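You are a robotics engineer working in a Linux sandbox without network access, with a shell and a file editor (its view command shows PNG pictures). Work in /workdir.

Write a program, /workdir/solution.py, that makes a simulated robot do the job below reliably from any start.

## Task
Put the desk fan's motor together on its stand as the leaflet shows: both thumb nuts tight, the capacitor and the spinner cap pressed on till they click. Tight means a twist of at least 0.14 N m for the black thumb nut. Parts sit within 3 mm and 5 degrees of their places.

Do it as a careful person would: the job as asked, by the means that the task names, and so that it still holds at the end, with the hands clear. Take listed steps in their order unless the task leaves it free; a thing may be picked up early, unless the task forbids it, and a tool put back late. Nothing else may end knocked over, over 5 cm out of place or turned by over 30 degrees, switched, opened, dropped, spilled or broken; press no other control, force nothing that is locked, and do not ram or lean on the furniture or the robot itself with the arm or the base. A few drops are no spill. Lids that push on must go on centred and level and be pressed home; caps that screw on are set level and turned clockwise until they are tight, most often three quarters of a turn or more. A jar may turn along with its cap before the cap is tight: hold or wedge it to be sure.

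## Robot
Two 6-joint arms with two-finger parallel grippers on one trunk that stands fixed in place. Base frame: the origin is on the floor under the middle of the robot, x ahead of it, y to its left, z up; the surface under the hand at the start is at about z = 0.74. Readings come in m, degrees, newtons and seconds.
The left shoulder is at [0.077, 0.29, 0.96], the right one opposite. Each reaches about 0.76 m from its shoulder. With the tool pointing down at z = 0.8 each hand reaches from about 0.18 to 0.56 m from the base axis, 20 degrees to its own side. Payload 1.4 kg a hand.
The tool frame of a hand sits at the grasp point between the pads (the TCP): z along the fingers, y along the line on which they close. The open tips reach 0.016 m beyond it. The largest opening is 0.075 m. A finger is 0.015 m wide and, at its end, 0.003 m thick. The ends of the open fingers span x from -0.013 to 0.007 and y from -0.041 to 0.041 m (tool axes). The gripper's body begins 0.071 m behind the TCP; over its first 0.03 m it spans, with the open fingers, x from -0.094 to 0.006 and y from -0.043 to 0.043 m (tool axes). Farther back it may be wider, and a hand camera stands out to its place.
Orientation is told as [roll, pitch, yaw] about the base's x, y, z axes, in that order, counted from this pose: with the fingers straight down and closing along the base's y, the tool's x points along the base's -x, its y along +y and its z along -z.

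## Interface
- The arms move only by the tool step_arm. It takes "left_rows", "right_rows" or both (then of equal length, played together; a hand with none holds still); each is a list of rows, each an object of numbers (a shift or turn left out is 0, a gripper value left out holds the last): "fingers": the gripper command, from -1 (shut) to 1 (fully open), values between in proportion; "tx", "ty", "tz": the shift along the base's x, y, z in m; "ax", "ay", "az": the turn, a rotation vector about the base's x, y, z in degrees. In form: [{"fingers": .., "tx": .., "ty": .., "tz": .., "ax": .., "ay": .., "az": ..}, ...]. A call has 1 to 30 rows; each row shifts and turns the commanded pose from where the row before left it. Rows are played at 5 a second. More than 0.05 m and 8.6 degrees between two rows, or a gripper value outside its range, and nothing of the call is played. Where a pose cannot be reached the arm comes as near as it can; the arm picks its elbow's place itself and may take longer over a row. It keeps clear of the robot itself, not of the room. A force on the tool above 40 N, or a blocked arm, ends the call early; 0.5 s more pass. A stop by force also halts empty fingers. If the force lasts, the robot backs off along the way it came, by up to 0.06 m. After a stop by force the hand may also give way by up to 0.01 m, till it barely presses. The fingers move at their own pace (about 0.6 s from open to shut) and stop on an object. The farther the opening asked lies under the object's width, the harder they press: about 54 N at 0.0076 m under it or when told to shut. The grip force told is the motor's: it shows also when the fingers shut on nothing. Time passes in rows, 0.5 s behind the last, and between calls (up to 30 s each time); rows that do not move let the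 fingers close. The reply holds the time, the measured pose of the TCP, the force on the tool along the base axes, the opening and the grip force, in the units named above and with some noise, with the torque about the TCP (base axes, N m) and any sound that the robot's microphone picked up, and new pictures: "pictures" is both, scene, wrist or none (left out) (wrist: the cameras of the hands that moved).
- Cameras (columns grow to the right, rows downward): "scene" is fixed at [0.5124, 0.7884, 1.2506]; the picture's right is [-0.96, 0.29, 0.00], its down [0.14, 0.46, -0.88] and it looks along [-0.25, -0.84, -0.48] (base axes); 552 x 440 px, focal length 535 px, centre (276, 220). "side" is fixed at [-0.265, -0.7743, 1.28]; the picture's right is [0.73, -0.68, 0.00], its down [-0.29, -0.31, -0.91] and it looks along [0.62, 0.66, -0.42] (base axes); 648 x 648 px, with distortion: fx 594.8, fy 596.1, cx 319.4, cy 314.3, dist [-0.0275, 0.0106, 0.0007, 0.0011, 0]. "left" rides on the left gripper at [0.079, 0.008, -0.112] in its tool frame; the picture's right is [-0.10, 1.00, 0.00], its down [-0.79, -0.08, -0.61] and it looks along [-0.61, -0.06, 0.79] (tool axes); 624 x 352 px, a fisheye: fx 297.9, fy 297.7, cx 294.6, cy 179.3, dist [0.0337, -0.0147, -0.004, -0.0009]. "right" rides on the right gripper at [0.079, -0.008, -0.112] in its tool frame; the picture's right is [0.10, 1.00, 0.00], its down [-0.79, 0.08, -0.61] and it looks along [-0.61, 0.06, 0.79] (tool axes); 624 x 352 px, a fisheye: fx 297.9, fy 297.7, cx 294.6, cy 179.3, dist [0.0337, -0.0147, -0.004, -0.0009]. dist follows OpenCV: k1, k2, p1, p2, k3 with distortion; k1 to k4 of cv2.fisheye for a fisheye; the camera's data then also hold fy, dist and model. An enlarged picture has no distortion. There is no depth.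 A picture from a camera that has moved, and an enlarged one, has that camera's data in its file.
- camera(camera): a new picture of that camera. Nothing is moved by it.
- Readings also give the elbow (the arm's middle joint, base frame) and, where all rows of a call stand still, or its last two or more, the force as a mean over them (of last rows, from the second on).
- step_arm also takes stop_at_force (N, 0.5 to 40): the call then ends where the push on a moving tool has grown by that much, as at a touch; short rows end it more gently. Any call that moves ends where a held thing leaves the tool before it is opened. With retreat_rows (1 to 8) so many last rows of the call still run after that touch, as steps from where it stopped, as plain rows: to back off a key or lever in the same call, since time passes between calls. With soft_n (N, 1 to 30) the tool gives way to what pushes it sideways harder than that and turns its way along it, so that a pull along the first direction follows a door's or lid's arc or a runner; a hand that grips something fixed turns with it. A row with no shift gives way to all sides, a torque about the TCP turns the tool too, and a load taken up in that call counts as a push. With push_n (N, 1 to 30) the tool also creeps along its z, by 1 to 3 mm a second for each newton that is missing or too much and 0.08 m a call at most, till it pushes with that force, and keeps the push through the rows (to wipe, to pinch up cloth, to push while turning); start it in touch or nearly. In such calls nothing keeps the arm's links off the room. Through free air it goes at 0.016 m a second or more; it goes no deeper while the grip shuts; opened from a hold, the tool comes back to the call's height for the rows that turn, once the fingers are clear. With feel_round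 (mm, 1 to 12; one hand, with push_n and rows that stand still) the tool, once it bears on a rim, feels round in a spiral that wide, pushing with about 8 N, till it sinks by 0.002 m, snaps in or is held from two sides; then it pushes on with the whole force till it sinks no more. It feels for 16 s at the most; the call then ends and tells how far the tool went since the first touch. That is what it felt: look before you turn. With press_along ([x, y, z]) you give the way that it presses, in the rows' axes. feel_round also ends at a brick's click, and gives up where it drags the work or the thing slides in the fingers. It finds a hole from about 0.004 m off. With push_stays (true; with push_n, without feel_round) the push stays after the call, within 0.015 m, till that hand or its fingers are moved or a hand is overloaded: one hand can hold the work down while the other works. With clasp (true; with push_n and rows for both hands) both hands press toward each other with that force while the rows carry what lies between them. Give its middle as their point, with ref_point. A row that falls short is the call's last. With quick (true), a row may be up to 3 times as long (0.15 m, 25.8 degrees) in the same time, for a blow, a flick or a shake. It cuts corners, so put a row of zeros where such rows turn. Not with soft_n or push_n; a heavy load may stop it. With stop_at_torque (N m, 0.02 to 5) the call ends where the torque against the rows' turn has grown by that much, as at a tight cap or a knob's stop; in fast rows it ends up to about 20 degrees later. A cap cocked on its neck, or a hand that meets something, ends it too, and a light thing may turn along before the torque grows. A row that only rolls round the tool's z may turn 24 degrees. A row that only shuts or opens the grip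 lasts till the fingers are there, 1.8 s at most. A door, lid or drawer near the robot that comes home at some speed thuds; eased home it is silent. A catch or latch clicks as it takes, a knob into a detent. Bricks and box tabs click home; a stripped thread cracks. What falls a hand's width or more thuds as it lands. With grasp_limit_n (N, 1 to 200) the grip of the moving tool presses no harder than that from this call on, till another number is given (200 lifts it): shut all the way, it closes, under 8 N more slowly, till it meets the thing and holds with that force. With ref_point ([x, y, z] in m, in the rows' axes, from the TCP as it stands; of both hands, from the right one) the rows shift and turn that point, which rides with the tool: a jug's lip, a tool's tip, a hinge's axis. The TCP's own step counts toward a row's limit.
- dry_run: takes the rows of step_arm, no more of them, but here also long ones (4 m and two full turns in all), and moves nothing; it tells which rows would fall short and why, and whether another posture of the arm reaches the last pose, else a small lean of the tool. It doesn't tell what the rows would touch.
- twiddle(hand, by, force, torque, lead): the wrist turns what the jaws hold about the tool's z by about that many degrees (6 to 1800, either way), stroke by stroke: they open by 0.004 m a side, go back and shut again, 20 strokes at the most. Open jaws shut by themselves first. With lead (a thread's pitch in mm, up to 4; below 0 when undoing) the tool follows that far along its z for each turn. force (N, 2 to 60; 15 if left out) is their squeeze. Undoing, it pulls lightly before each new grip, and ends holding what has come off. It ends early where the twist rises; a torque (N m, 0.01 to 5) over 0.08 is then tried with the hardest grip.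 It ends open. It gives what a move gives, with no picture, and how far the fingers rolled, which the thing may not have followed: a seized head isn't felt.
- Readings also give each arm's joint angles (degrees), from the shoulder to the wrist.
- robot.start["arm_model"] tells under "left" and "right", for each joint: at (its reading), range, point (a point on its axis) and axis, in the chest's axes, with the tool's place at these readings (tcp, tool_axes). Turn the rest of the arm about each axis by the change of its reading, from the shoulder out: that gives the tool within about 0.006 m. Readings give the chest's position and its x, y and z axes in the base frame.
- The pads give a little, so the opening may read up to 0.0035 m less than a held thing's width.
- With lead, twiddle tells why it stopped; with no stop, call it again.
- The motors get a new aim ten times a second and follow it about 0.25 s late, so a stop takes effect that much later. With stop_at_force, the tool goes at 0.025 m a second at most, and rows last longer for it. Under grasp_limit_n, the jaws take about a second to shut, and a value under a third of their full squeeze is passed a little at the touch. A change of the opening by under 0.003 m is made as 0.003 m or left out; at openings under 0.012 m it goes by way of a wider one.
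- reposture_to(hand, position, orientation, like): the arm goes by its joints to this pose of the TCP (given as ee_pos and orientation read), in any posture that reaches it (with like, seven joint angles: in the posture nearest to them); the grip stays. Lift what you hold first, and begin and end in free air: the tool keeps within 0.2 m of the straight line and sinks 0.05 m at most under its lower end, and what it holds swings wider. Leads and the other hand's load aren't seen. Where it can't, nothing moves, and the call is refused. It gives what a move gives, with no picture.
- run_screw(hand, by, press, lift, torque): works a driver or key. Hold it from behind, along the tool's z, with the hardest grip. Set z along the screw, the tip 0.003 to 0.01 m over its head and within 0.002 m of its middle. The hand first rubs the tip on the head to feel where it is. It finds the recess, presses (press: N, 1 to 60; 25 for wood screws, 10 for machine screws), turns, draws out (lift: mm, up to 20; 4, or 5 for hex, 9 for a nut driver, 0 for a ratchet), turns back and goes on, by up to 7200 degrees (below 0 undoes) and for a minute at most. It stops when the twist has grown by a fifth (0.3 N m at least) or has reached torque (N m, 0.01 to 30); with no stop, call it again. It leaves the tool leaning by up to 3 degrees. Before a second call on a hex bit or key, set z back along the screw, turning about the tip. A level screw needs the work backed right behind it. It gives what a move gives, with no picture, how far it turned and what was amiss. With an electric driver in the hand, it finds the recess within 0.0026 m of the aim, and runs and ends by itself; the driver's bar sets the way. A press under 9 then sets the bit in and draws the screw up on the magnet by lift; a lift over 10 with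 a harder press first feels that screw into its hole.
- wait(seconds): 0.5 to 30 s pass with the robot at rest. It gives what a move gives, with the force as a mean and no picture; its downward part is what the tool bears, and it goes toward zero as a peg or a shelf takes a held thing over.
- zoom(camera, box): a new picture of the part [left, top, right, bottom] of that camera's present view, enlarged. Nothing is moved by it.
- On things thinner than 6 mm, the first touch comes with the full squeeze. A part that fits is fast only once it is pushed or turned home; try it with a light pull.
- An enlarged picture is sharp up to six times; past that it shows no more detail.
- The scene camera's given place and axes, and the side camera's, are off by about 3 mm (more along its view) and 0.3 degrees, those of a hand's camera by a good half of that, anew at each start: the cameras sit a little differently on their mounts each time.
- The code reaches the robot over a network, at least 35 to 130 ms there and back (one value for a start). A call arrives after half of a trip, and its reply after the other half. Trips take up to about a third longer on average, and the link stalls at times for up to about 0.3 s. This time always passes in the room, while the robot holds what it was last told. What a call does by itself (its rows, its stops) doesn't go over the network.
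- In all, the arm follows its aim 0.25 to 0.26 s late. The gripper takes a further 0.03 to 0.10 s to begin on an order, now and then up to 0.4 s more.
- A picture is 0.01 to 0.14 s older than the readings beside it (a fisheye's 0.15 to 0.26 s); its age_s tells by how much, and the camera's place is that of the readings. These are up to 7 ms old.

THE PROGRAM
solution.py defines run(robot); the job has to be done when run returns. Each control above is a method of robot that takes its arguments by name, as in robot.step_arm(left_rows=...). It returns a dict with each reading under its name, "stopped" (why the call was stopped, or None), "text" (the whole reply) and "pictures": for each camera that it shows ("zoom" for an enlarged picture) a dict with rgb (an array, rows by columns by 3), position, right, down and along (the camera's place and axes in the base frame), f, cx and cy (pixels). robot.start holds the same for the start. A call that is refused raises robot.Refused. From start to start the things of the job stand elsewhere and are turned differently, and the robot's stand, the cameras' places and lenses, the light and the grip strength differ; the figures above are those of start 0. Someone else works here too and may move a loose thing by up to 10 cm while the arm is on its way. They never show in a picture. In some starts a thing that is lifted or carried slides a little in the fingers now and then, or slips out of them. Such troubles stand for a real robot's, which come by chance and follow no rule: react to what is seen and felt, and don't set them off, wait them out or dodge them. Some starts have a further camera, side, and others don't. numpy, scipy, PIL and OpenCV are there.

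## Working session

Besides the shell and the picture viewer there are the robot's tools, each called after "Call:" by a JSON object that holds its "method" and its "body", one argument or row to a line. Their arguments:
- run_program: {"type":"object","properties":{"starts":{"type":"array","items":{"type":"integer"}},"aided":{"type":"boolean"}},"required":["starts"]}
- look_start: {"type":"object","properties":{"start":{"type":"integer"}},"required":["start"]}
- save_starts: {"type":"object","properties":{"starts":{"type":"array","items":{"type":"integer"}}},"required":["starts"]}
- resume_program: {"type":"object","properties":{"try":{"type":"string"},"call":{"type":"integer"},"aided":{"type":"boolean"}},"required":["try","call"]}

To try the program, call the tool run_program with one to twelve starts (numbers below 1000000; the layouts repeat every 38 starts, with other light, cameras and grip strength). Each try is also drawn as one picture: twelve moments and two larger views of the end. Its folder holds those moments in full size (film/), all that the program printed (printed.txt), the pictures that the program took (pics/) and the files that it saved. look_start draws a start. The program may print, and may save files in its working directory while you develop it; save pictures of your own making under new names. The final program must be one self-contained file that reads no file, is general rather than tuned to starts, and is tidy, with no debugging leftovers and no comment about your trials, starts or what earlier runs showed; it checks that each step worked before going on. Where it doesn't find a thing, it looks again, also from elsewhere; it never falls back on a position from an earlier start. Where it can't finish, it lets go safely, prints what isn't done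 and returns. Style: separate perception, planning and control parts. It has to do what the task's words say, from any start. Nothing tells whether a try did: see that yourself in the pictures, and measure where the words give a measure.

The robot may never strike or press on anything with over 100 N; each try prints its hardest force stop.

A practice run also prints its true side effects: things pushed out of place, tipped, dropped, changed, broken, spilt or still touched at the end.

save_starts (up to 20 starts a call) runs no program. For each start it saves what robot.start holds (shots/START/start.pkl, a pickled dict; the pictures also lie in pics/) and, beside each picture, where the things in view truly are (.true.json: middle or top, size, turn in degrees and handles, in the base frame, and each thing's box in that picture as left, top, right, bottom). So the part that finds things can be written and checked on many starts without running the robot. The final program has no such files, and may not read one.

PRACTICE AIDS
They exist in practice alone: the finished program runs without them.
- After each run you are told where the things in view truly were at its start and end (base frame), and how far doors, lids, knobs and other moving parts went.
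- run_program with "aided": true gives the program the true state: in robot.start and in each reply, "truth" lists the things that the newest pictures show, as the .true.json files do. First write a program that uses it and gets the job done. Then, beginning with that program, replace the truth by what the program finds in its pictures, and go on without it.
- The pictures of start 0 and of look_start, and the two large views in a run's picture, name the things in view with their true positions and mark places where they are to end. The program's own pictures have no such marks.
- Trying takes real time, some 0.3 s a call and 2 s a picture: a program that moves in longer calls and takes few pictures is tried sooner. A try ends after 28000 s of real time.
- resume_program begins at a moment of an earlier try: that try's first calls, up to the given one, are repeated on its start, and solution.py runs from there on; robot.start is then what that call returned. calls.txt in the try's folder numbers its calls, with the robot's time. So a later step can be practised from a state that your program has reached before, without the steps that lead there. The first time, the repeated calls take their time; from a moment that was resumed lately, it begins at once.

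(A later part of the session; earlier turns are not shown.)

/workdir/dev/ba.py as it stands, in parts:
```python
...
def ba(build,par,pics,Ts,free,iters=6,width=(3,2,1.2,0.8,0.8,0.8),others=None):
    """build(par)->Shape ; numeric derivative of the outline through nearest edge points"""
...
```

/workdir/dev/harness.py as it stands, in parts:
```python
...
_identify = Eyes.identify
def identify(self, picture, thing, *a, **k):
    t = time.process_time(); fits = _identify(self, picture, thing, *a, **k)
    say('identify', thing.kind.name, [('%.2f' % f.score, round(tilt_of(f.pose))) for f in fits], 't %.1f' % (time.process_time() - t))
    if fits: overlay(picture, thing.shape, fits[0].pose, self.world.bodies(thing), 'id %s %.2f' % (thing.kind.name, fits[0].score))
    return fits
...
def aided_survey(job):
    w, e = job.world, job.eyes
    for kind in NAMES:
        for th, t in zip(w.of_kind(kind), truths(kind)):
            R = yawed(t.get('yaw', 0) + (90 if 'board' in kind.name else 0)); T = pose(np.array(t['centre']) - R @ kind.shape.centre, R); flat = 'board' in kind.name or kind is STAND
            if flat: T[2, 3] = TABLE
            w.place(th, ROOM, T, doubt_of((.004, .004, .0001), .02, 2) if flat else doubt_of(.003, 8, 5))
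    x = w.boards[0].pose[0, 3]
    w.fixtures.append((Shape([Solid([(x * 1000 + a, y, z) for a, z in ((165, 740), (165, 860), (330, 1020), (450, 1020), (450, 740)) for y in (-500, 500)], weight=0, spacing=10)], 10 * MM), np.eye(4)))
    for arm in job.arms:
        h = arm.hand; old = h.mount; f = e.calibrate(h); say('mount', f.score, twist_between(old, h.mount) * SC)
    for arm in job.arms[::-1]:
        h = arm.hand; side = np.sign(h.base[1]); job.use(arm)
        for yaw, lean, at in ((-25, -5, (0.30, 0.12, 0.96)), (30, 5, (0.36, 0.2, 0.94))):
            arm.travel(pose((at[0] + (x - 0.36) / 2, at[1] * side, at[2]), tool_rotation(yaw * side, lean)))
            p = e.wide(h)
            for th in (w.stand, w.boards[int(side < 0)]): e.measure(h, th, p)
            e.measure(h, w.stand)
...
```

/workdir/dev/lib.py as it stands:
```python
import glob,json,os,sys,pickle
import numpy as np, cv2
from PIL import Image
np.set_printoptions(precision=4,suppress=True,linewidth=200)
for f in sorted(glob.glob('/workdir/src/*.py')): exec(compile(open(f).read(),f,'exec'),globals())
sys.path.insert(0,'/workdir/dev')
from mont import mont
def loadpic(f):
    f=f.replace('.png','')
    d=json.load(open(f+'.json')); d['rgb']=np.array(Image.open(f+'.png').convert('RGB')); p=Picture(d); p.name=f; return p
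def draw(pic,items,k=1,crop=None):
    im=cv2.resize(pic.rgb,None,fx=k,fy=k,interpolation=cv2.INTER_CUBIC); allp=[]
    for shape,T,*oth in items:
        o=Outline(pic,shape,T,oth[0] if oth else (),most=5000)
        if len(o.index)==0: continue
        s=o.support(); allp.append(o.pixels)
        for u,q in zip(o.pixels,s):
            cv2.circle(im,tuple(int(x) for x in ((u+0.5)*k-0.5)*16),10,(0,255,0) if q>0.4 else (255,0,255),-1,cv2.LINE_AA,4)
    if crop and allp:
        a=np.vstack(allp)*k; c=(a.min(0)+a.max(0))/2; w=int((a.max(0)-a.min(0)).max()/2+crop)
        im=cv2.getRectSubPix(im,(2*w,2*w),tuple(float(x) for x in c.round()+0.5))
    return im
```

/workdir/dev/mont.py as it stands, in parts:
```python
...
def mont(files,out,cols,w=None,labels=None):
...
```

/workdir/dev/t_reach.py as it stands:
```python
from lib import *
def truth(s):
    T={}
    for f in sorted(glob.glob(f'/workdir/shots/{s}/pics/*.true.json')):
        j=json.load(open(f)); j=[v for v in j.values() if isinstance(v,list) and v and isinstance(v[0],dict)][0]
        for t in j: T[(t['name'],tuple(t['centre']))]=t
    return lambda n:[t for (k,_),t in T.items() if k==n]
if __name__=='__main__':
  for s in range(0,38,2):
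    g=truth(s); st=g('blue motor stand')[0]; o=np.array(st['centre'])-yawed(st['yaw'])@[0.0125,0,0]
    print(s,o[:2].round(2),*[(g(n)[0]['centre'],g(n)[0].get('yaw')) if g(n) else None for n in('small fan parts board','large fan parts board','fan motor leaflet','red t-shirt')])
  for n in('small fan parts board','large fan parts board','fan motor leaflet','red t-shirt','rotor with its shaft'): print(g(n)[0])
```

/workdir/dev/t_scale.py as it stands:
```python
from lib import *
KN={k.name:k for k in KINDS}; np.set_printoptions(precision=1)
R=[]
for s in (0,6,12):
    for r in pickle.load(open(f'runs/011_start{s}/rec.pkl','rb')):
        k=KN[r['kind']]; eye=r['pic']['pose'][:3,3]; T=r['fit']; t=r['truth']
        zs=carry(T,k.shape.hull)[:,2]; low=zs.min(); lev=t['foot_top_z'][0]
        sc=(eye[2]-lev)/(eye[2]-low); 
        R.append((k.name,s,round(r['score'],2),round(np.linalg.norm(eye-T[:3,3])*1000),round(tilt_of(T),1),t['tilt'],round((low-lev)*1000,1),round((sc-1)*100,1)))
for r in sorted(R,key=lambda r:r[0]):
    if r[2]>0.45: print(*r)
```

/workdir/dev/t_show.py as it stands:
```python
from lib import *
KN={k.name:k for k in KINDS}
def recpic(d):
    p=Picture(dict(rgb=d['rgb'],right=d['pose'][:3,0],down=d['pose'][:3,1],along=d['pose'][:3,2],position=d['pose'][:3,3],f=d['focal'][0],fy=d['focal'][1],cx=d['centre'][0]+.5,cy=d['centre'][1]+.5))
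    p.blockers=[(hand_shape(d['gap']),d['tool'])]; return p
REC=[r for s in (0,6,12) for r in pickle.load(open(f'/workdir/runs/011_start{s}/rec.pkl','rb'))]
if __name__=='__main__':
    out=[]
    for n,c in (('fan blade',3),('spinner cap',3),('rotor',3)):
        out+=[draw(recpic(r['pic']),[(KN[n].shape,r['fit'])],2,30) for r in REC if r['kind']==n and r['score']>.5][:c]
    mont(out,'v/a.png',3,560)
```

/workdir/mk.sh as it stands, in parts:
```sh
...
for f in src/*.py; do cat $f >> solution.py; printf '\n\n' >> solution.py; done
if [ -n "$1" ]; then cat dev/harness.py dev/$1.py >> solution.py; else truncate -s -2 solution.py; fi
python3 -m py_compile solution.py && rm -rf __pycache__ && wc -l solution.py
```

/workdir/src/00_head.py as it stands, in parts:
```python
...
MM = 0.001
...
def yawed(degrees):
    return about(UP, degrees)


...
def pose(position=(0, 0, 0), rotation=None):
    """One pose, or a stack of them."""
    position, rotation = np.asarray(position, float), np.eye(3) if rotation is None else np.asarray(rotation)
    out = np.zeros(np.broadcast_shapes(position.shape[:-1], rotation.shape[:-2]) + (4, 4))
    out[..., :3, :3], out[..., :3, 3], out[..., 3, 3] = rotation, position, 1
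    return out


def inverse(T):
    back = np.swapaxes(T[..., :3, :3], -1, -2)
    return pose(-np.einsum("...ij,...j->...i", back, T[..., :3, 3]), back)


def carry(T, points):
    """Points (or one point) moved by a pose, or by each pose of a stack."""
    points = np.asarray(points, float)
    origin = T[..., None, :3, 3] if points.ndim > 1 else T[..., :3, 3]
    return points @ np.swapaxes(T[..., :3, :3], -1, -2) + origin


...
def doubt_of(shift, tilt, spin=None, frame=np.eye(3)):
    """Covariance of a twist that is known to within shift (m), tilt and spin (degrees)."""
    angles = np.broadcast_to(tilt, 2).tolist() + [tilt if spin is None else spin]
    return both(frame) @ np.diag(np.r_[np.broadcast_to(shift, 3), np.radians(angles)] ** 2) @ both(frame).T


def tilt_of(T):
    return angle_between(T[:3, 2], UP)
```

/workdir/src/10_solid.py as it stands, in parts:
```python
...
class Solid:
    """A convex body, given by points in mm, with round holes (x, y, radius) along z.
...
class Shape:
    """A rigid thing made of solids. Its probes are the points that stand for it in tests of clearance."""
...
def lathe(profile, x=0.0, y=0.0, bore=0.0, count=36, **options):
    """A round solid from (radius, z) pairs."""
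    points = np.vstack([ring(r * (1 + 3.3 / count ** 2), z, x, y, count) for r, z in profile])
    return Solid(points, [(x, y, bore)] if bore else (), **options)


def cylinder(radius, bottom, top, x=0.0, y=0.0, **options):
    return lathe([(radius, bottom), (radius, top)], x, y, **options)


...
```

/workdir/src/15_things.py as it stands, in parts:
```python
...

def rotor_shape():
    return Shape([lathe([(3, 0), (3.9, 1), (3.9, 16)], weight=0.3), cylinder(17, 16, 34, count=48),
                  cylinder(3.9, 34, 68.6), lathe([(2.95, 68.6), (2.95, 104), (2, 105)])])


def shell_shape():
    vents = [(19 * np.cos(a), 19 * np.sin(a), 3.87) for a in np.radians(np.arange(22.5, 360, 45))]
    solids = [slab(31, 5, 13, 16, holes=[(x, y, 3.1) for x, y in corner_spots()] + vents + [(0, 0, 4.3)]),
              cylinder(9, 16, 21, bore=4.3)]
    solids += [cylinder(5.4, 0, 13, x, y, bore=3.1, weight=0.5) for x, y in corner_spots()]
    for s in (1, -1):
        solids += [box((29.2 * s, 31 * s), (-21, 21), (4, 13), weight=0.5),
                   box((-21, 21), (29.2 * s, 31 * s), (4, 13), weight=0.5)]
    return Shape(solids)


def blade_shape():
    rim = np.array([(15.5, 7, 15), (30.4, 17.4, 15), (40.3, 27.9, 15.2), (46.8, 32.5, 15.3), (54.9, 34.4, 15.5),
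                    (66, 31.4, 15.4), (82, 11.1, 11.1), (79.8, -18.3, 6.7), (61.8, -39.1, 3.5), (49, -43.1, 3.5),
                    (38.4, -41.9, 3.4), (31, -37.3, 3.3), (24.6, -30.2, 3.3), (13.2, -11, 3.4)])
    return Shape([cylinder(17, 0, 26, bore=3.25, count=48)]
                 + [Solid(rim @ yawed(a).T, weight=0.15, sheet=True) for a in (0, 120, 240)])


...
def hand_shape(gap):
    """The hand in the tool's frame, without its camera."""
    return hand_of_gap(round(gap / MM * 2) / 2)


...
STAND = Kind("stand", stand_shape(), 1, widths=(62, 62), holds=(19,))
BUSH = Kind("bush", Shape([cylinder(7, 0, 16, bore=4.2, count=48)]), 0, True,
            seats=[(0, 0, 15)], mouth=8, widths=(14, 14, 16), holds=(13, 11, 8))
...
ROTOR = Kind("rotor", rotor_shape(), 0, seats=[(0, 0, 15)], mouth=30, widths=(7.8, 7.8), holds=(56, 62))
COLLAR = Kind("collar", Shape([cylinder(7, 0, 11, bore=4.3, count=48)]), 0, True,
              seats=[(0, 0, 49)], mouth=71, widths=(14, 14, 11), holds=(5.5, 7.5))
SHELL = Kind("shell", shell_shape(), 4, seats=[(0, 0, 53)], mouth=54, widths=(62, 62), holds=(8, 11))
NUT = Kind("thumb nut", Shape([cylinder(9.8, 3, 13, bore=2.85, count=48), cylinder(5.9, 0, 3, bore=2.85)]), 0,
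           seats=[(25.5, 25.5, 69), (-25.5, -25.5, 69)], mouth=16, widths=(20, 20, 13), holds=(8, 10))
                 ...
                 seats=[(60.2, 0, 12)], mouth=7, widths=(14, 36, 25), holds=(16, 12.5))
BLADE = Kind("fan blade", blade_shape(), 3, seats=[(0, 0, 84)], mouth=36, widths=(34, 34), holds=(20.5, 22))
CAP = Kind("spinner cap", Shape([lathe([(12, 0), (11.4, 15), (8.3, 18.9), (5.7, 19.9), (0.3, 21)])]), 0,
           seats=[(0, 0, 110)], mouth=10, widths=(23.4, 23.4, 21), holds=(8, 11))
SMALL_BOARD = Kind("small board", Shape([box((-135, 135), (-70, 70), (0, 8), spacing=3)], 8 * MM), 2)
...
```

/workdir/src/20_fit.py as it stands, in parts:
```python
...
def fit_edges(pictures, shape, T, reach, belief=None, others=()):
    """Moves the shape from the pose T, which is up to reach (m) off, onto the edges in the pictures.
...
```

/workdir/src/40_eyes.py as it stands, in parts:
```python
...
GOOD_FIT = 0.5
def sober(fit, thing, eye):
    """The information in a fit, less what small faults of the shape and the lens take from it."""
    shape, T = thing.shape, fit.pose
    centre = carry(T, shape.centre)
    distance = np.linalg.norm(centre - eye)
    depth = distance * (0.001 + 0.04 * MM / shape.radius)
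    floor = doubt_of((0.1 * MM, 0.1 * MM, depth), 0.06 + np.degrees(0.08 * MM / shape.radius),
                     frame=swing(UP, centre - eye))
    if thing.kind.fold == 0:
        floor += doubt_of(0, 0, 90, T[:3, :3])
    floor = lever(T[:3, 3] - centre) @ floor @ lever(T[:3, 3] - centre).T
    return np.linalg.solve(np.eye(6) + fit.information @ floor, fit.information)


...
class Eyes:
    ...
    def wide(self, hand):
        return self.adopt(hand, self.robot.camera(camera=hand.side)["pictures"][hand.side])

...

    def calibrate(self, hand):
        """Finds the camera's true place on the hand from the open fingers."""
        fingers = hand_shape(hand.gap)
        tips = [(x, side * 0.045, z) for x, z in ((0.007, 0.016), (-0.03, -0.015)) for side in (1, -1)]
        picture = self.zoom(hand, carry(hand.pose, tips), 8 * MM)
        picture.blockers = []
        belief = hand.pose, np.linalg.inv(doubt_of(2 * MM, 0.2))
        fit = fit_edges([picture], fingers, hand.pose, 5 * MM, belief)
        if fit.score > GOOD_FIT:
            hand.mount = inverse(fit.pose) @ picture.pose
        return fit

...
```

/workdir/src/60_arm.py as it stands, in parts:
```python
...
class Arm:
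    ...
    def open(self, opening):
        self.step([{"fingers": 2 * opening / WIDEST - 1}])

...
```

```bash
cd /workdir && export OMP_NUM_THREADS=1 && cat > dev/t_show2.py <<'E'
from t_show import *
out=[]
for n,c in (('spinner cap',4),('rotor',2)):
    for r in [r for r in REC if r['kind']==n and r['score']>.45][:c]:
        out.append(r['pic']['rgb'])
mont(out,'v/a.png',3,560)
for r in REC:
    if r['kind'] in('spinner cap','rotor','fan blade'): print(r['kind'],round(r['score'],2),r['truth']['tilt'],r['truth']['foot_top_z'],r['truth']['size'])
E
PYTHONPATH=dev python3 dev/t_show2.py
```

```text
Traceback (most recent call last):
  File "/workdir/dev/t_show2.py", line 1, in <module>
    from t_show import *
  File "/workdir/dev/t_show.py", line 1, in <module>
    from lib import *
  File "/workdir/dev/lib.py", line 2, in <module>
    import numpy as np, cv2
ModuleNotFoundError: No module named 'cv2'
```

View /workdir/v/a.png

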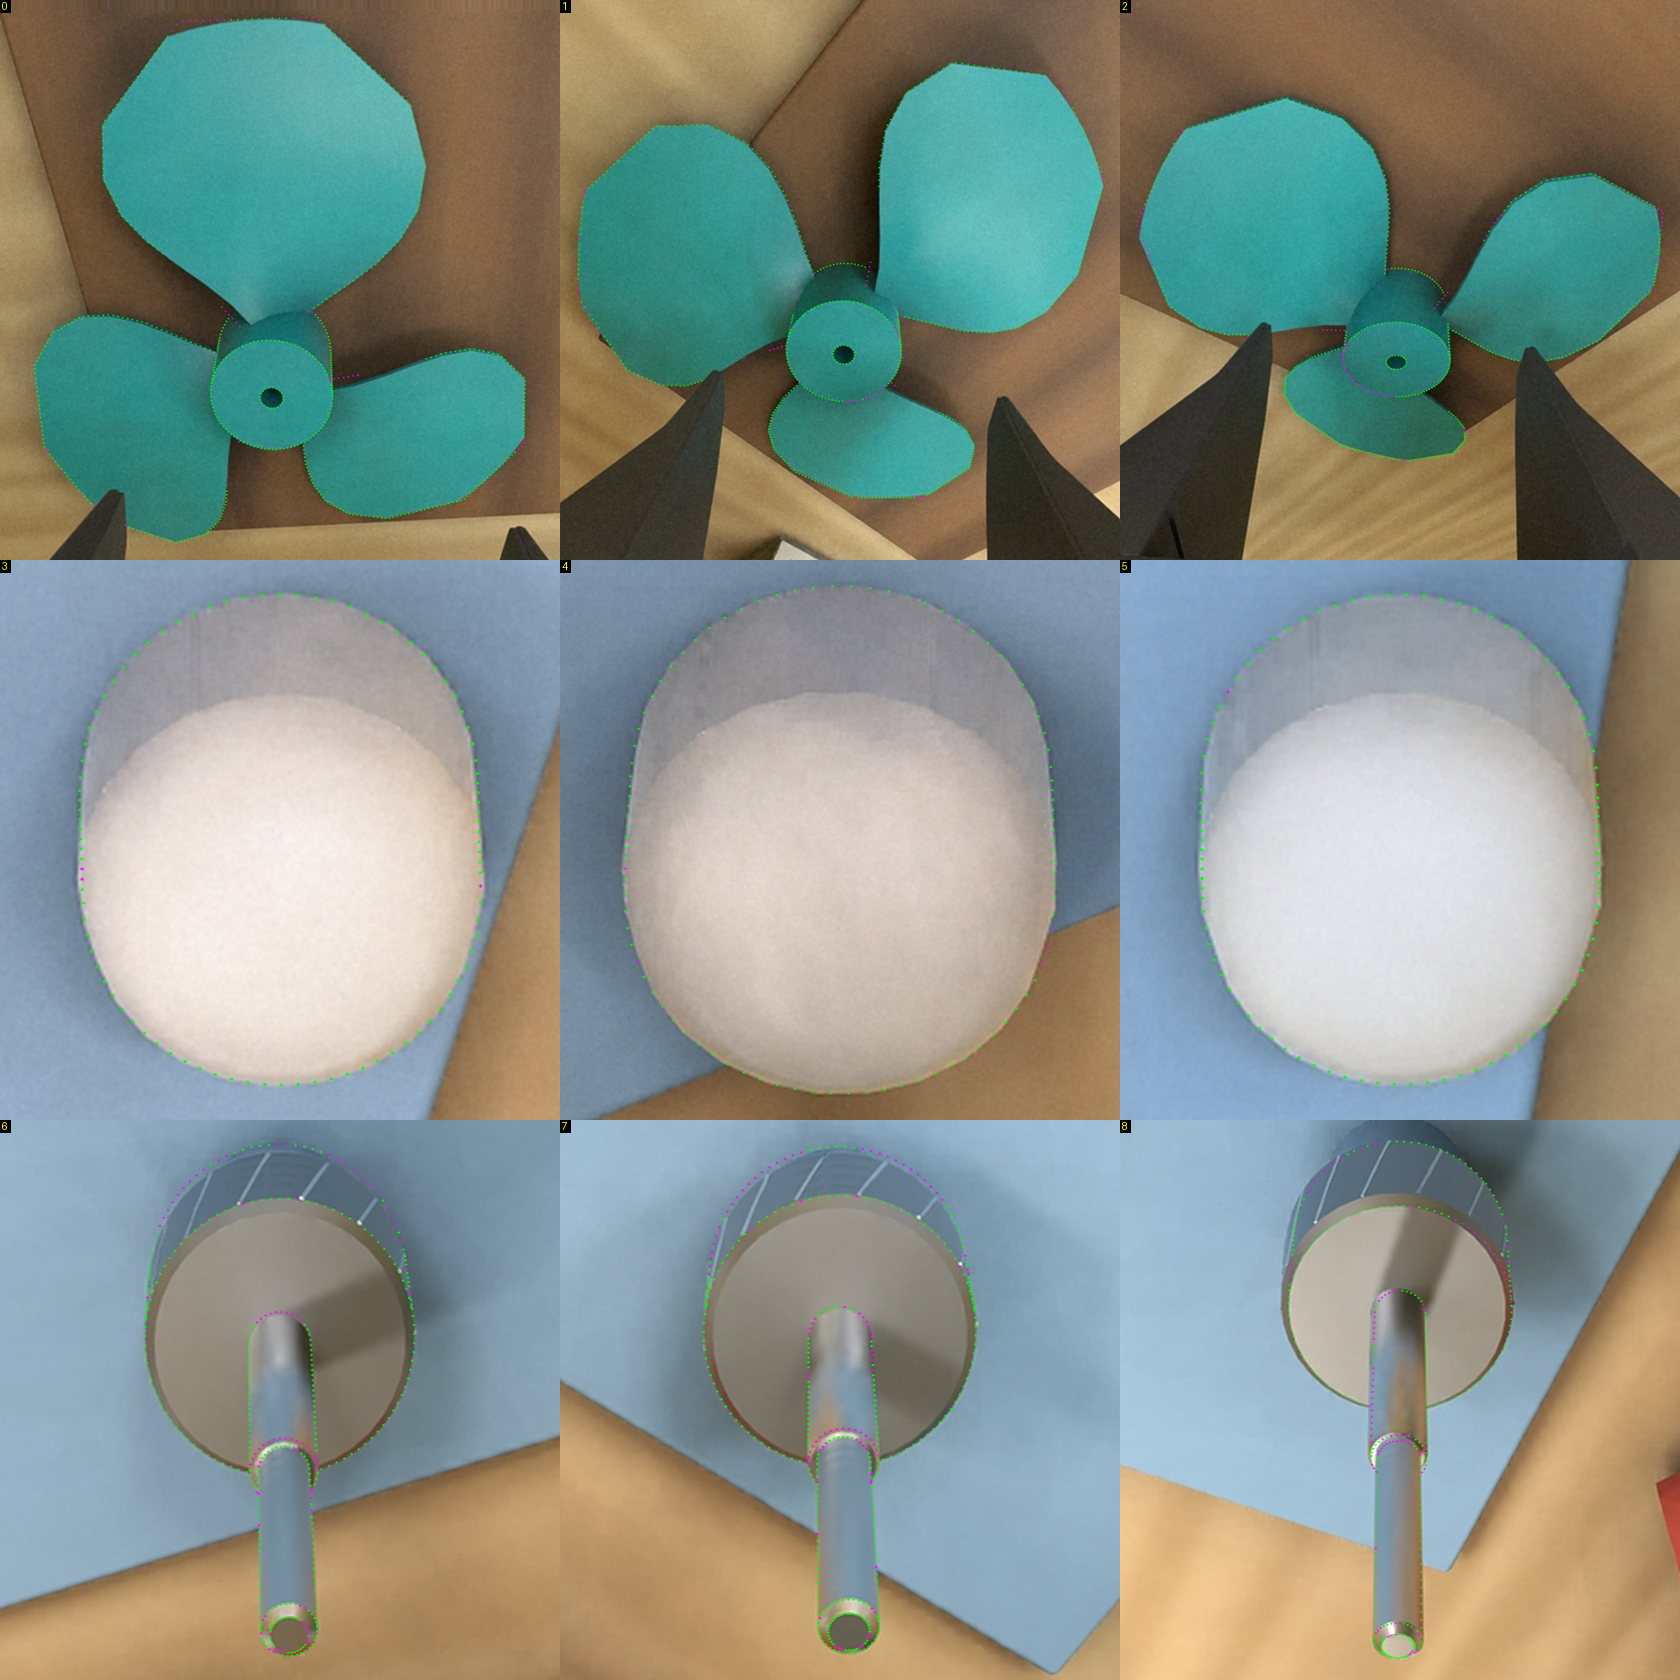

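```bash
cd /workdir && export OMP_NUM_THREADS=1 && cat > dev/m2.py <<'E'
from t_show import *
from ba import ba
def sel(n,s=.45): return [r for r in REC if r['kind']==n and r['score']>s]
def scale(sh,rs,Ts):
    out=[]
    for r,T in zip(rs,Ts):
        eye=r['pic']['pose'][:3,3]; low=carry(T,sh.hull)[:,2].min(); lev=r['truth']['foot_top_z'][0]
        out.append(((eye[2]-lev)/(eye[2]-low)*100-100,tilt_of(T)))
    print('scale%,tilt',np.array(out).round(1).tolist(),'median',np.median(np.array(out)[:,0]).round(2))
def cap(p):
    a=np.radians([8,20,32,45,58,72,86])
    dome=[(p['r2'],p['h'])]+[(p['r2']*np.cos(x),p['h']+p['d']*np.sin(x)) for x in a]
    return Shape([lathe([(p['r'],0),(p['r1'],p['h'])]),lathe(dome)])
rs=sel('spinner cap'); pics=[recpic(r['pic']) for r in rs]
Ts=[pose(r['fit'][:3,3]) for r in rs]
p=dict(r=12,r1=12,r2=12,h=12,d=9)
Ts=[fit_edges([q],cap(p),T,.002,(T,np.linalg.inv(doubt_of(.01,.5)))).pose for q,T in zip(pics,Ts)]
p,Ts=ba(cap,p,pics,Ts,['r1','r2','h','d'],width=(8,5,3,2,1.2,.8),iters=8); scale(cap(p),rs,Ts)
out=[draw(q,[(cap(p),T)],2,30) for q,T in zip(pics,Ts)][:3]
def rotor(p):
    return Shape([lathe([(3,0),(3.9,1),(3.9,16)],weight=.3),lathe([(p['rc'],16),(17,16+p['c']),(17,34-p['c']),(p['rc'],34)],count=48),
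     lathe([(p['r1'],34),(p['r1'],p['h1']),(p['r2'],p['h2'])]),lathe([(p['r2'],p['h2']),(p['r2'],p['h3']),(p['r3'],p['h4'])])])
rs=sel('rotor'); pics=[recpic(r['pic']) for r in rs]; Ts=[r['fit'] for r in rs]
p=dict(rc=16,c=1,r1=3.9,h1=68,h2=69,r2=2.95,h3=104,r3=2,h4=105)
Ts=[fit_edges([q],rotor(p),T,.002,(T,np.linalg.inv(doubt_of(.01,1.5)))).pose for q,T in zip(pics,Ts)]
p,Ts=ba(rotor,p,pics,Ts,['rc','c','r1','h1','h2','r2','h3','r3','h4']); scale(rotor(p),rs,Ts)
out+=[draw(q,[(rotor(p),T)],2,30) for q,T in zip(pics,Ts)][:3]
mont(out,'v/a.png',3,500)
E
python3 dev/m2.py; python3 dev/t_scale.py
```

```text
r1=11.97(0.02) r2=11.96(0.02) h=12.06(0.08) d=10.01(0.12)
scale%,tilt [[1.1, 0.6], [1.3, 0.8], [1.3, 0.5], [1.0, 0.9], [1.1, 0.2]] median 1.14
rc=15.80(0.01) c=1.17(0.04) r1=3.91(0.01) h1=69.46(0.15) h2=67.21(1.82) r2=2.94(0.01) h3=104.40(0.20) r3=1.97(0.03) h4=105.54(0.20)
scale%,tilt [[0.9, 0.2], [0.8, 0.3], [1.0, 0.2], [0.7, 0.3], [0.9, 0.5], [0.8, 0.1], [0.9, 0.4], [0.9, 0.6], [1.0, 0.3]] median 0.92
bush 0 0.92 234 0.8 0 4.7 2.3
bush 0 0.92 182 0.7 0 3.7 2.3
bush 0 0.92 173 0.4 0 2.9 2.2
bush 12 0.94 238 0.9 0 5.3 2.5
bush 12 0.92 186 0.9 0 3.7 2.3
bush 12 0.92 175 0.4 0 2.9 2.2
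capacitor 0 0.98 243 0.6 0 1.1 0.5
collar 6 0.96 233 0.5 0 2.3 1.1
collar 12 0.96 240 0.5 0 1.8 0.9
fan blade 0 0.84 239 0.7 0 10.2 4.8
fan blade 0 0.77 182 0.7 0 7.9 4.9
fan blade 0 0.67 175 0.9 0 6.8 5.1
fan blade 6 0.84 230 0.8 0 10.1 4.9
fan blade 6 0.79 173 0.4 0 7.8 5.0
fan blade 6 0.75 174 0.7 0 6.2 4.7
fan blade 12 0.85 241 0.7 0 9.9 4.7
fan blade 12 0.83 185 0.7 0 7.7 4.8
fan blade 12 0.78 180 0.8 0 6.2 4.6
rotor 0 0.71 326 0.7 0 2.2 0.7
rotor 0 0.68 273 0.4 0 1.1 0.4
rotor 0 0.63 263 2.6 0 -5.8 -2.5
rotor 6 0.66 324 0.7 0 1.7 0.5
rotor 6 0.68 269 0.4 0 1.4 0.6
rotor 6 0.6 256 1.2 0 -1.5 -0.7
rotor 12 0.68 330 0.8 0 2.0 0.6
rotor 12 0.7 275 0.2 0 1.7 0.6
rotor 12 0.62 260 1.5 0 -1.2 -0.5
shell 12 0.69 246 0.4 0 0.8 0.4
shell 12 0.71 189 0.4 0 1.1 0.7
shell 12 0.65 179 0.4 0 0.8 0.6
spinner cap 6 0.85 235 5.9 0 4.8 2.3
spinner cap 6 0.82 179 7.6 0 3.9 2.5
spinner cap 12 0.87 239 6.3 0 5.5 2.6
spinner cap 12 0.82 187 6.6 0 3.4 2.1
spinner cap 12 0.79 175 3.9 0 2.7 2.0
stator 0 0.83 239 15.5 15 3.0 1.3
stator 0 0.75 186 15.4 15 2.7 1.5
stator 6 0.89 239 0.2 0 1.0 0.5
stator 6 0.86 185 0.2 0 0.8 0.5
stator 12 0.88 244 0.3 0 0.5 0.2
stator 12 0.91 189 0.2 0 0.5 0.3
thumb nut 0 0.77 235 0.9 0 2.6 1.3
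thumb nut 0 0.81 182 0.5 0 1.8 1.1
thumb nut 0 0.84 172 0.6 0 1.9 1.5
thumb nut 0 0.74 236 0.6 0 2.4 1.2
thumb nut 0 0.81 182 0.6 0 0.9 0.6
thumb nut 6 0.81 234 0.8 0 2.6 1.3
thumb nut 6 0.8 178 0.3 0 2.0 1.3
thumb nut 6 0.77 170 0.6 0 1.9 1.5
thumb nut 6 0.81 234 1.1 0 2.0 1.0
thumb nut 6 0.84 179 0.4 0 1.6 1.1
thumb nut 6 0.81 169 0.5 0 1.8 1.5
```

View /workdir/v/a.png

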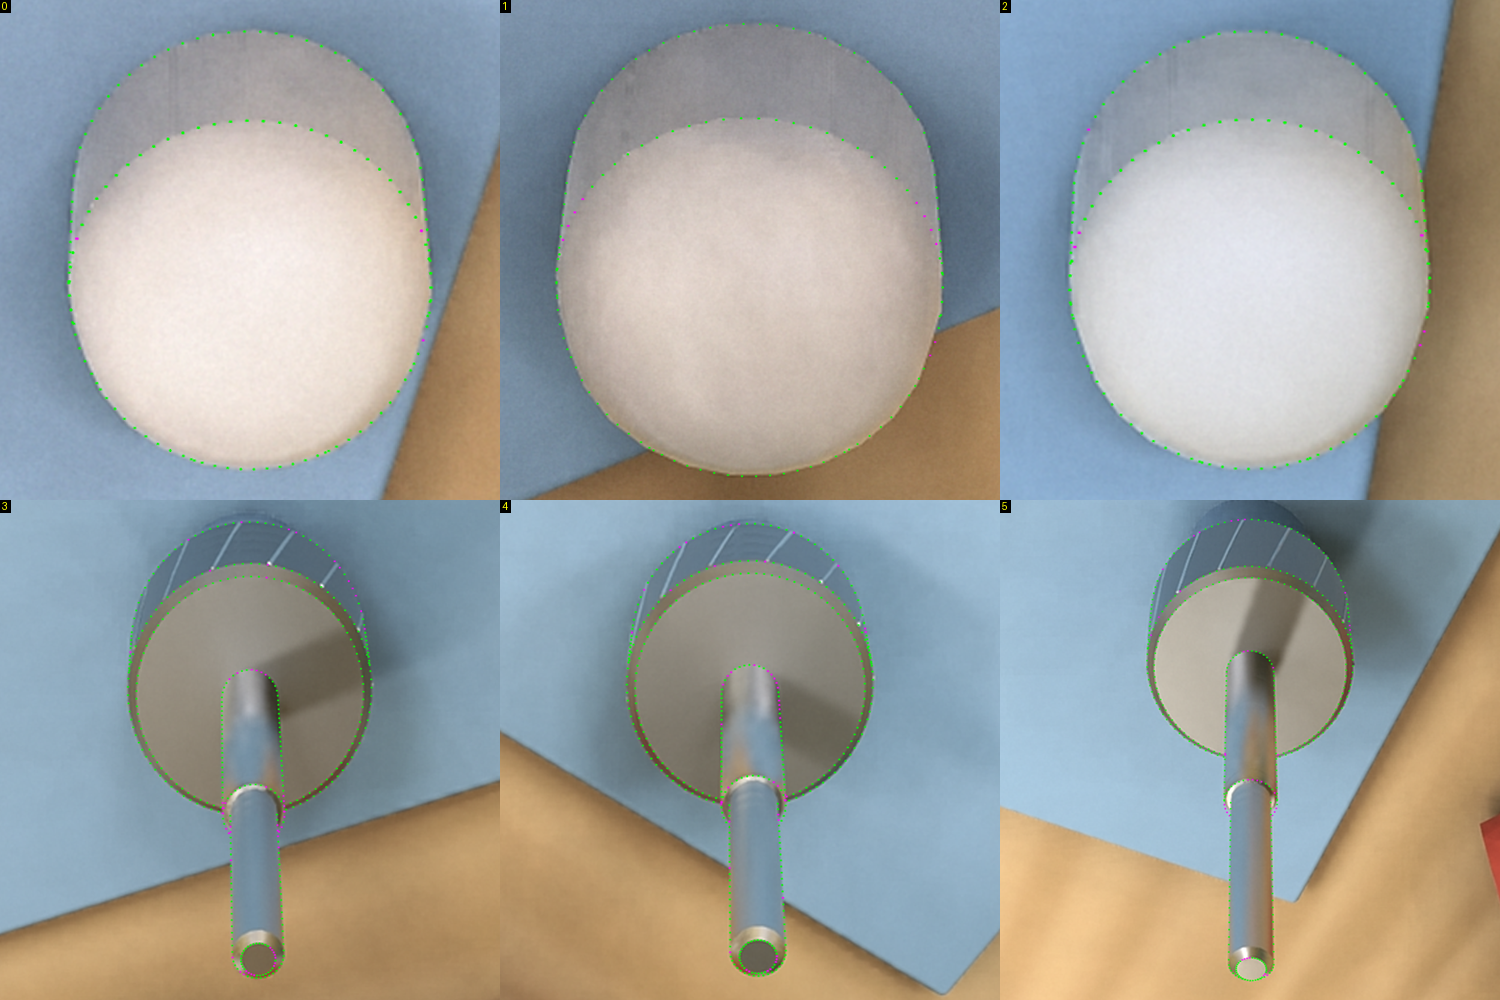

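```bash
cd /workdir && export OMP_NUM_THREADS=1 && cat > dev/m3.py <<'E'
from t_show import *
from ba import ba
def sel(n,s=.45): return [r for r in REC if r['kind']==n and r['score']>s]
def scale(sh,rs,Ts,top=False):
    out=[]
    for r,T in zip(rs,Ts):
        eye=r['pic']['pose'][:3,3]; z=carry(T,sh.hull)[:,2]; low=z.max() if top else z.min(); lev=r['truth']['foot_top_z'][int(top)]
        out.append(((eye[2]-lev)/(eye[2]-low)*100-100,tilt_of(T)))
    print('top' if top else 'foot','scale%,tilt',np.array(out).round(1).tolist(),'median',np.median(np.array(out)[:,0]).round(2))
rim0 = np.array([(15.5, 7, 15), (30.4, 17.4, 15), (40.3, 27.9, 15.2), (46.8, 32.5, 15.3), (54.9, 34.4, 15.5),
                    (66, 31.4, 15.4), (82, 11.1, 11.1), (79.8, -18.3, 6.7), (61.8, -39.1, 3.5), (49, -43.1, 3.5),
                    (38.4, -41.9, 3.4), (31, -37.3, 3.3), (24.6, -30.2, 3.3), (13.2, -11, 3.4)])*1.044
def blade(p):
    rim=rim0+[0,0,p['dz']]
    return Shape([cylinder(p['r'], 0, p['h'], bore=p['b'], count=48)]+[Solid(rim @ yawed(a).T, weight=0.15, sheet=True) for a in (0, 120, 240)])
rs=sel('fan blade'); pics=[recpic(r['pic']) for r in rs]
Ts=[]
for r,q in zip(rs,pics):
    T=r['fit'].copy(); T[:3,3]=q.eye+(T[:3,3]-q.eye)*1.044; Ts.append(T)
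p=dict(r=17.75,h=27.1,b=3.4,dz=0)
p,Ts=ba(blade,p,pics,Ts,['r','h','b','dz']); scale(blade(p),rs,Ts); scale(blade(p),rs,Ts,True); print(rim0.round(1).tolist())
def rotor(p):
    return Shape([lathe([(3,0),(3.9,1),(3.9,16)],weight=.3),lathe([(15.8,p['b']),(17,p['b']+1.2),(17,32.8),(15.8,34)],count=48),
     lathe([(p['r1'],34),(p['r1'],p['h1']),(2.95,p['h1']+1)]),lathe([(2.95,p['h1']+1),(2.95,p['h3']),(2,p['h3']+1)])])
rs=sel('rotor'); pics=[recpic(r['pic']) for r in rs]; Ts=[r['fit'] for r in rs]
p=dict(b=16,r1=3.9,h1=68.5,h3=104.4)
Ts=[fit_edges([q],rotor(p),T,.002,(T,np.linalg.inv(doubt_of(.01,1.5)))).pose for q,T in zip(pics,Ts)]
p,Ts=ba(rotor,p,pics,Ts,['b','r1','h1','h3']); scale(rotor(p),rs,Ts);scale(rotor(p),rs,Ts,True)
for n in('stator','shell','capacitor','bush','collar','thumb nut'):
    rs=sel(n); print(n); scale(KN[n].shape,rs,[r['fit'] for r in rs],True)
E
python3 dev/m3.py
```

```text
r=17.91(0.02) h=25.60(0.15) b=3.20(0.05) dz=-0.91(0.15)
foot scale%,tilt [[1.1, 0.2], [1.3, 0.2], [1.9, 0.3], [1.1, 0.3], [1.2, 0.1], [1.5, 0.3], [1.0, 0.2], [1.2, 0.2], [1.5, 0.3]] median 1.2
top scale%,tilt [[1.1, 0.2], [1.3, 0.2], [2.2, 0.3], [1.1, 0.3], [1.2, 0.1], [1.6, 0.3], [1.0, 0.2], [1.2, 0.2], [1.6, 0.3]] median 1.2
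[[16.2, 7.3, 15.7], [31.7, 18.2, 15.7], [42.1, 29.1, 15.9], [48.9, 33.9, 16.0], [57.3, 35.9, 16.2], [68.9, 32.8, 16.1], [85.6, 11.6, 11.6], [83.3, -19.1, 7.0], [64.5, -40.8, 3.7], [51.2, -45.0, 3.7], [40.1, -43.7, 3.5], [32.4, -38.9, 3.4], [25.7, -31.5, 3.4], [13.8, -11.5, 3.5]]
b=16.03(0.12) r1=3.95(0.01) h1=67.75(0.16) h3=104.29(0.24)
foot scale%,tilt [[1.0, 0.2], [0.8, 0.2], [1.0, 0.2], [0.8, 0.3], [1.0, 0.5], [0.9, 0.1], [0.9, 0.4], [1.0, 0.5], [1.1, 0.4]] median 0.96
top scale%,tilt [[1.6, 0.2], [1.6, 0.2], [2.2, 0.2], [1.3, 0.3], [1.9, 0.5], [1.9, 0.1], [1.5, 0.4], [1.9, 0.5], [2.2, 0.4]] median 1.86
stator
top scale%,tilt [[-1.6, 15.5], [-2.4, 15.4], [0.6, 0.2], [0.7, 0.2], [0.4, 0.3], [0.5, 0.2]] median 0.45
shell
top scale%,tilt [[0.6, 0.4], [1.0, 0.4], [1.0, 0.4]] median 0.99
capacitor
top scale%,tilt [[0.7, 0.6]] median 0.73
bush
top scale%,tilt [[2.6, 0.8], [2.7, 0.7], [2.6, 0.4], [2.8, 0.9], [2.7, 0.9], [2.5, 0.4]] median 2.63
collar
top scale%,tilt [[1.3, 0.5], [1.0, 0.5]] median 1.12
thumb nut
top scale%,tilt [[1.5, 0.9], [1.3, 0.5], [1.8, 0.6], [1.3, 0.6], [0.8, 0.6], [1.5, 0.8], [1.5, 0.3], [1.8, 0.6], [1.2, 1.1], [1.2, 0.4], [1.8, 0.5]] median 1.48
```

```bash
cd /workdir && export OMP_NUM_THREADS=1 && python3 - <<'E'
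import re
p='src/15_things.py'; s=open(p).read()
a=s.index('def rotor_shape'); b=s.index('def shell_shape')
s=s[:a]+'''def rotor_shape():
    return Shape([lathe([(3, 0), (3.95, 1), (3.95, 16.2)], weight=0.3),
                  lathe([(15.95, 16.2), (17.15, 17.4), (17.15, 33), (15.95, 34.2)], count=48),
                  lathe([(3.98, 34.2), (3.98, 68), (2.97, 69)]), lathe([(2.97, 69), (2.97, 104), (2, 105)])])


def cap_shape():
    dome = [(12.08 * np.cos(a), 12.1 + 10.05 * np.sin(a)) for a in np.radians([0, 8, 20, 32, 45, 58, 72, 86])]
    return Shape([cylinder(12.1, 0, 12.1), lathe(dome)])


'''+s[b:]
a=s.index('    rim = np.array([(15.5'); b=s.index('                 + [Solid(rim')
s=s[:a]+'''    rim = np.array([(16.3, 7.4, 14.9), (32, 18.3, 14.9), (42.4, 29.3, 15.1), (49.3, 34.2, 15.2), (57.8, 36.2, 15.4),
                    (69.5, 33.1, 15.3), (86.3, 11.7, 10.8), (84, -19.3, 6.1), (65, -41.1, 2.8), (51.6, -45.4, 2.8),
                    (40.4, -44, 2.6), (32.7, -39.2, 2.5), (25.9, -31.8, 2.5), (13.9, -11.6, 2.6)])
    return Shape([cylinder(18.05, 0, 25.9, bore=3.25, count=48)]
'''+s[b:]
s=s.replace('Shape([cylinder(7, 0, 16, bore=4.2, count=48)])','Shape([cylinder(7.15, 0, 16.2, bore=4.3, count=48)])')
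s=s.replace('Shape([cylinder(7, 0, 11, bore=4.3, count=48)])','Shape([cylinder(7.06, 0, 11.1, bore=4.35, count=48)])')
s=s.replace('cylinder(9.8, 3, 13, bore=2.85, count=48), cylinder(5.9, 0, 3, bore=2.85)','cylinder(9.9, 3, 13.1, bore=2.9, count=48), cylinder(6, 0, 3, bore=2.9)')
s=s.replace('widths=(34, 34), holds=(20.5, 22)','widths=(36, 36), holds=(20.5, 22)')
s=s.replace('Shape([lathe([(12, 0), (11.4, 15), (8.3, 18.9), (5.7, 19.9), (0.3, 21)])]), 0,\n           seats','cap_shape(), 0, seats').replace('widths=(23.4, 23.4, 21), holds=(8, 11)','widths=(24, 24, 21), holds=(7, 9)')
open(p,'w').write(s)
p='src/40_eyes.py'; s=open(p).read()
a=s.index('    def calibrate'); b=s.index('    def identify')
s=s[:a]+'''    def calibrate(self, picture):
        """Finds the camera's true place on the hand from the open fingers in a wide picture."""
        hand = picture.hand
        picture.blockers = []
        belief = hand.pose, np.linalg.inv(doubt_of(2 * MM, 0.15))
        fit = fit_edges([picture], hand_shape(hand.gap), hand.pose, 5 * MM, belief)
        if fit.score > GOOD_FIT:
            hand.mount = inverse(fit.pose) @ picture.pose
        return fit

'''+s[b:]
s=s.replace("depth = distance * (0.001 + 0.04 * MM / shape.radius)","depth = distance * (0.001 + 0.08 * MM / shape.radius)")
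open(p,'w').write(s)
p='dev/harness.py'; s=open(p).read()
s=s.replace("f = e.calibrate(h)","f = e.calibrate(e.wide(h))")
open(p,'w').write(s)
E
tail -22 src/15_things.py
```

```text
        self.alike = pose(rotation=turns(UP, np.linspace(0, 2 * np.pi, fold or 36, endpoint=False)))
        if two_way:
            self.alike = np.concatenate([self.alike, self.alike @ self.flip])
        self.tumbles = len(widths) == 3


STAND = Kind("stand", stand_shape(), 1, widths=(62, 62), holds=(19,))
BUSH = Kind("bush", Shape([cylinder(7.15, 0, 16.2, bore=4.3, count=48)]), 0, True,
            seats=[(0, 0, 15)], mouth=8, widths=(14, 14, 16), holds=(13, 11, 8))
STATOR = Kind("stator", stator_shape(), 4, True, seats=[(0, 0, 35)], mouth=50, widths=(62, 62), holds=(8, 11))
ROTOR = Kind("rotor", rotor_shape(), 0, seats=[(0, 0, 15)], mouth=30, widths=(7.8, 7.8), holds=(56, 62))
COLLAR = Kind("collar", Shape([cylinder(7.06, 0, 11.1, bore=4.35, count=48)]), 0, True,
              seats=[(0, 0, 49)], mouth=71, widths=(14, 14, 11), holds=(5.5, 7.5))
SHELL = Kind("shell", shell_shape(), 4, seats=[(0, 0, 53)], mouth=54, widths=(62, 62), holds=(8, 11))
NUT = Kind("thumb nut", Shape([cylinder(9.9, 3, 13.1, bore=2.9, count=48), cylinder(6, 0, 3, bore=2.9)]), 0,
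           seats=[(25.5, 25.5, 69), (-25.5, -25.5, 69)], mouth=16, widths=(20, 20, 13), holds=(8, 10))
CAPACITOR = Kind("capacitor", Shape([rounded_box((-7, 7), (-18, 18), (0, 25), 1.6)]), 2,
                 seats=[(60.2, 0, 12)], mouth=7, widths=(14, 36, 25), holds=(16, 12.5))
BLADE = Kind("fan blade", blade_shape(), 3, seats=[(0, 0, 84)], mouth=36, widths=(36, 36), holds=(20.5, 22))
CAP = Kind("spinner cap", cap_shape(), 0, seats=[(0, 0, 110)], mouth=10, widths=(24, 24, 21), holds=(7, 9))
SMALL_BOARD = Kind("small board", Shape([box((-135, 135), (-70, 70), (0, 8), spacing=3)], 8 * MM), 2)
LARGE_BOARD = Kind("large board", Shape([box((-145, 145), (-100, 100), (0, 8), spacing=3)], 8 * MM), 2)
```

```bash
cd /workdir && export OMP_NUM_THREADS=1 && cat > dev/t_tab.py <<'E'
from t_reach import *
for s in range(38):
    g=truth(s); st=g('blue motor stand')[0]; o=np.array(st['centre'])-yawed(st['yaw'])@[0.0125,0,0]
    row='%2d st(%.2f,%5.2f,%4d)'%(s,o[0],o[1],st['yaw'])
    for n,a in(('bronze bush','bu'),('red fibre collar','co'),('black thumb nut','nu'),('yellow run capacitor','ca'),('white spinner cap','cp'),('wound stator','sr'),('front motor shell','sh'),('teal fan blade','bl')):
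        for t in g(n):
            b=np.array([.06,.3*np.sign(t['centre'][1])]); row+=' %s%d/%d'%(a,t['tilt'],np.linalg.norm(np.array(t['centre'][:2])-b)*100)
    print(row)
E
python3 dev/t_tab.py
```

```text
 0 st(0.40,-0.03,  69) bu0/33 co90/37 nu0/31 nu0/28 ca0/22 cp27/16 sr15/20 sh9/16 bl0/37
 1 st(0.41, 0.09, -57) bu0/44 co90/42 nu0/32 nu0/23 ca0/22 cp163/23 sr14/33 sh9/15 bl0/35
 2 st(0.45,-0.08, 125) bu0/39 co0/40 nu23/22 nu0/31 ca90/25 cp0/23 sr0/25 sh9/25 bl10/42
 3 st(0.54, 0.13, -10) bu0/55 co0/44 nu0/32 nu0/38 ca90/33 cp24/43 sr0/37 sh0/36 bl0/50
 4 st(0.54, 0.01, -84) bu0/42 co0/52 nu0/44 nu90/38 ca90/33 cp86/28 sr0/38 sh9/33 bl0/50
 5 st(0.38, 0.12, -33) bu90/31 co0/29 nu48/31 nu0/22 ca90/24 cp0/31 sr11/27 sh9/15 bl0/37
 6 st(0.39,-0.02,  33) bu90/44 co0/41 nu0/28 nu0/23 ca90/14 cp0/23 sr0/23 sh6/16 bl0/36
 7 st(0.52, 0.06, -45) bu0/47 co0/59 nu0/36 nu0/41 ca92/38 cp0/32 sr0/38 sh9/31 bl0/50
 8 st(0.34,-0.16, 149) bu0/44 co0/36 nu90/25 nu0/31 ca90/25 cp23/16 sr0/34 sh9/17 bl0/38
 9 st(0.53, 0.07,-152) bu0/42 co0/51 nu26/26 nu0/33 ca90/36 cp23/32 sr0/42 sh6/26 bl0/48
10 st(0.49,-0.05, -21) bu0/43 co0/51 nu0/36 nu0/39 ca90/27 cp0/29 sr12/38 sh6/30 bl0/43
11 st(0.50,-0.01, 166) bu0/54 co0/29 nu0/35 nu0/37 ca90/33 cp0/27 sr0/47 sh0/28 bl0/46
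12 st(0.39, 0.09, 176) bu0/31 co0/37 nu0/15 nu0/17 ca90/21 cp0/24 sr0/22 sh0/23 bl0/37
13 st(0.54,-0.01,-119) bu0/57 co0/57 nu0/42 nu0/42 ca90/33 cp0/37 sr0/37 sh9/31 bl0/50
14 st(0.44,-0.07,-130) bu0/41 co0/26 nu0/29 nu0/32 ca90/24 cp24/30 sr0/25 sh0/28 bl0/41
15 st(0.46,-0.15, -18) bu90/42 co0/46 nu24/28 nu0/32 ca90/26 cp0/20 sr0/26 sh0/27 bl0/44
16 st(0.50,-0.10, 114) bu0/55 co0/55 nu21/37 nu25/29 ca90/38 cp0/28 sr0/30 sh9/32 bl0/43
17 st(0.44, 0.08,  78) bu0/20 co0/44 nu0/33 nu0/32 ca70/21 cp0/27 sr0/25 sh9/25 bl0/41
18 st(0.50, 0.04, -17) bu90/55 co0/43 nu21/32 nu0/34 ca90/35 cp0/41 sr0/36 sh6/27 bl0/39
19 st(0.46, 0.07,-176) bu90/49 co0/44 nu0/31 nu0/29 ca90/24 cp0/22 sr0/28 sh6/19 bl0/41
20 st(0.44, 0.04,-175) bu90/45 co0/42 nu0/27 nu22/15 ca92/16 cp24/27 sr10/27 sh9/14 bl0/34
21 st(0.55, 0.01, 108) bu90/60 co0/56 nu0/32 nu90/31 ca90/37 cp29/39 sr10/38 sh9/31 bl0/47
22 st(0.57, 0.03, -88) bu0/57 co0/53 nu0/32 nu0/35 ca90/33 cp0/37 sr14/37 sh9/29 bl0/49
23 st(0.59,-0.02, 106) bu0/59 co0/49 nu0/29 nu0/41 ca90/32 cp0/33 sr15/44 sh9/27 bl0/42
24 st(0.48,-0.01,-123) bu0/37 co0/44 nu22/28 nu0/27 ca105/23 cp0/19 sr15/26 sh0/27 bl0/41
25 st(0.42, 0.04, -20) bu0/44 co0/41 nu0/32 nu0/30 ca90/23 cp0/27 sr0/33 sh6/21 bl0/41
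26 st(0.47, 0.04,  68) bu0/39 co0/38 nu0/28 nu0/30 ca90/25 cp26/20 sr0/27 sh9/24 bl0/39
27 st(0.49, 0.14, -41) bu0/48 co90/55 nu0/42 nu0/34 ca90/27 cp0/39 sr0/31 sh6/24 bl0/44
28 st(0.56,-0.07, -90) bu0/56 co90/53 nu0/38 nu0/38 ca90/44 cp0/35 sr0/36 sh9/40 bl0/51
29 st(0.53,-0.07, -46) bu0/47 co90/52 nu0/30 nu0/42 ca90/33 cp0/43 sr0/36 sh6/36 bl0/50
30 st(0.49, 0.08, 108) bu0/27 co0/40 nu26/35 nu0/30 ca0/30 cp0/38 sr12/35 sh6/25 bl0/43
31 st(0.44, 0.05, -47) bu0/36 co0/46 nu0/20 nu0/23 ca90/27 cp0/35 sr0/32 sh6/22 bl0/40
32 st(0.52,-0.07,  24) bu0/52 co0/49 nu23/31 nu0/37 ca90/31 cp0/35 sr0/30 sh9/29 bl0/50
33 st(0.57, 0.09, -28) bu0/45 co0/52 nu0/43 nu0/39 ca90/35 cp0/38 sr0/37 sh9/30 bl0/50
34 st(0.43,-0.02,  10) bu0/34 co0/43 nu0/15 nu0/23 ca0/20 cp180/12 sr0/23 sh0/20 bl0/36
35 st(0.46, 0.05,-145) bu0/46 co0/39 nu0/34 nu0/30 ca61/21 cp29/25 sr13/26 sh9/26 bl0/41
36 st(0.54, 0.01,-163) bu0/30 co0/48 nu0/39 nu0/37 ca0/30 cp0/31 sr12/34 sh8/29 bl0/46
37 st(0.52, 0.03,-172) bu0/50 co0/42 nu0/37 nu90/25 ca90/31 cp0/28 sr0/52 sh8/26 bl0/45
```

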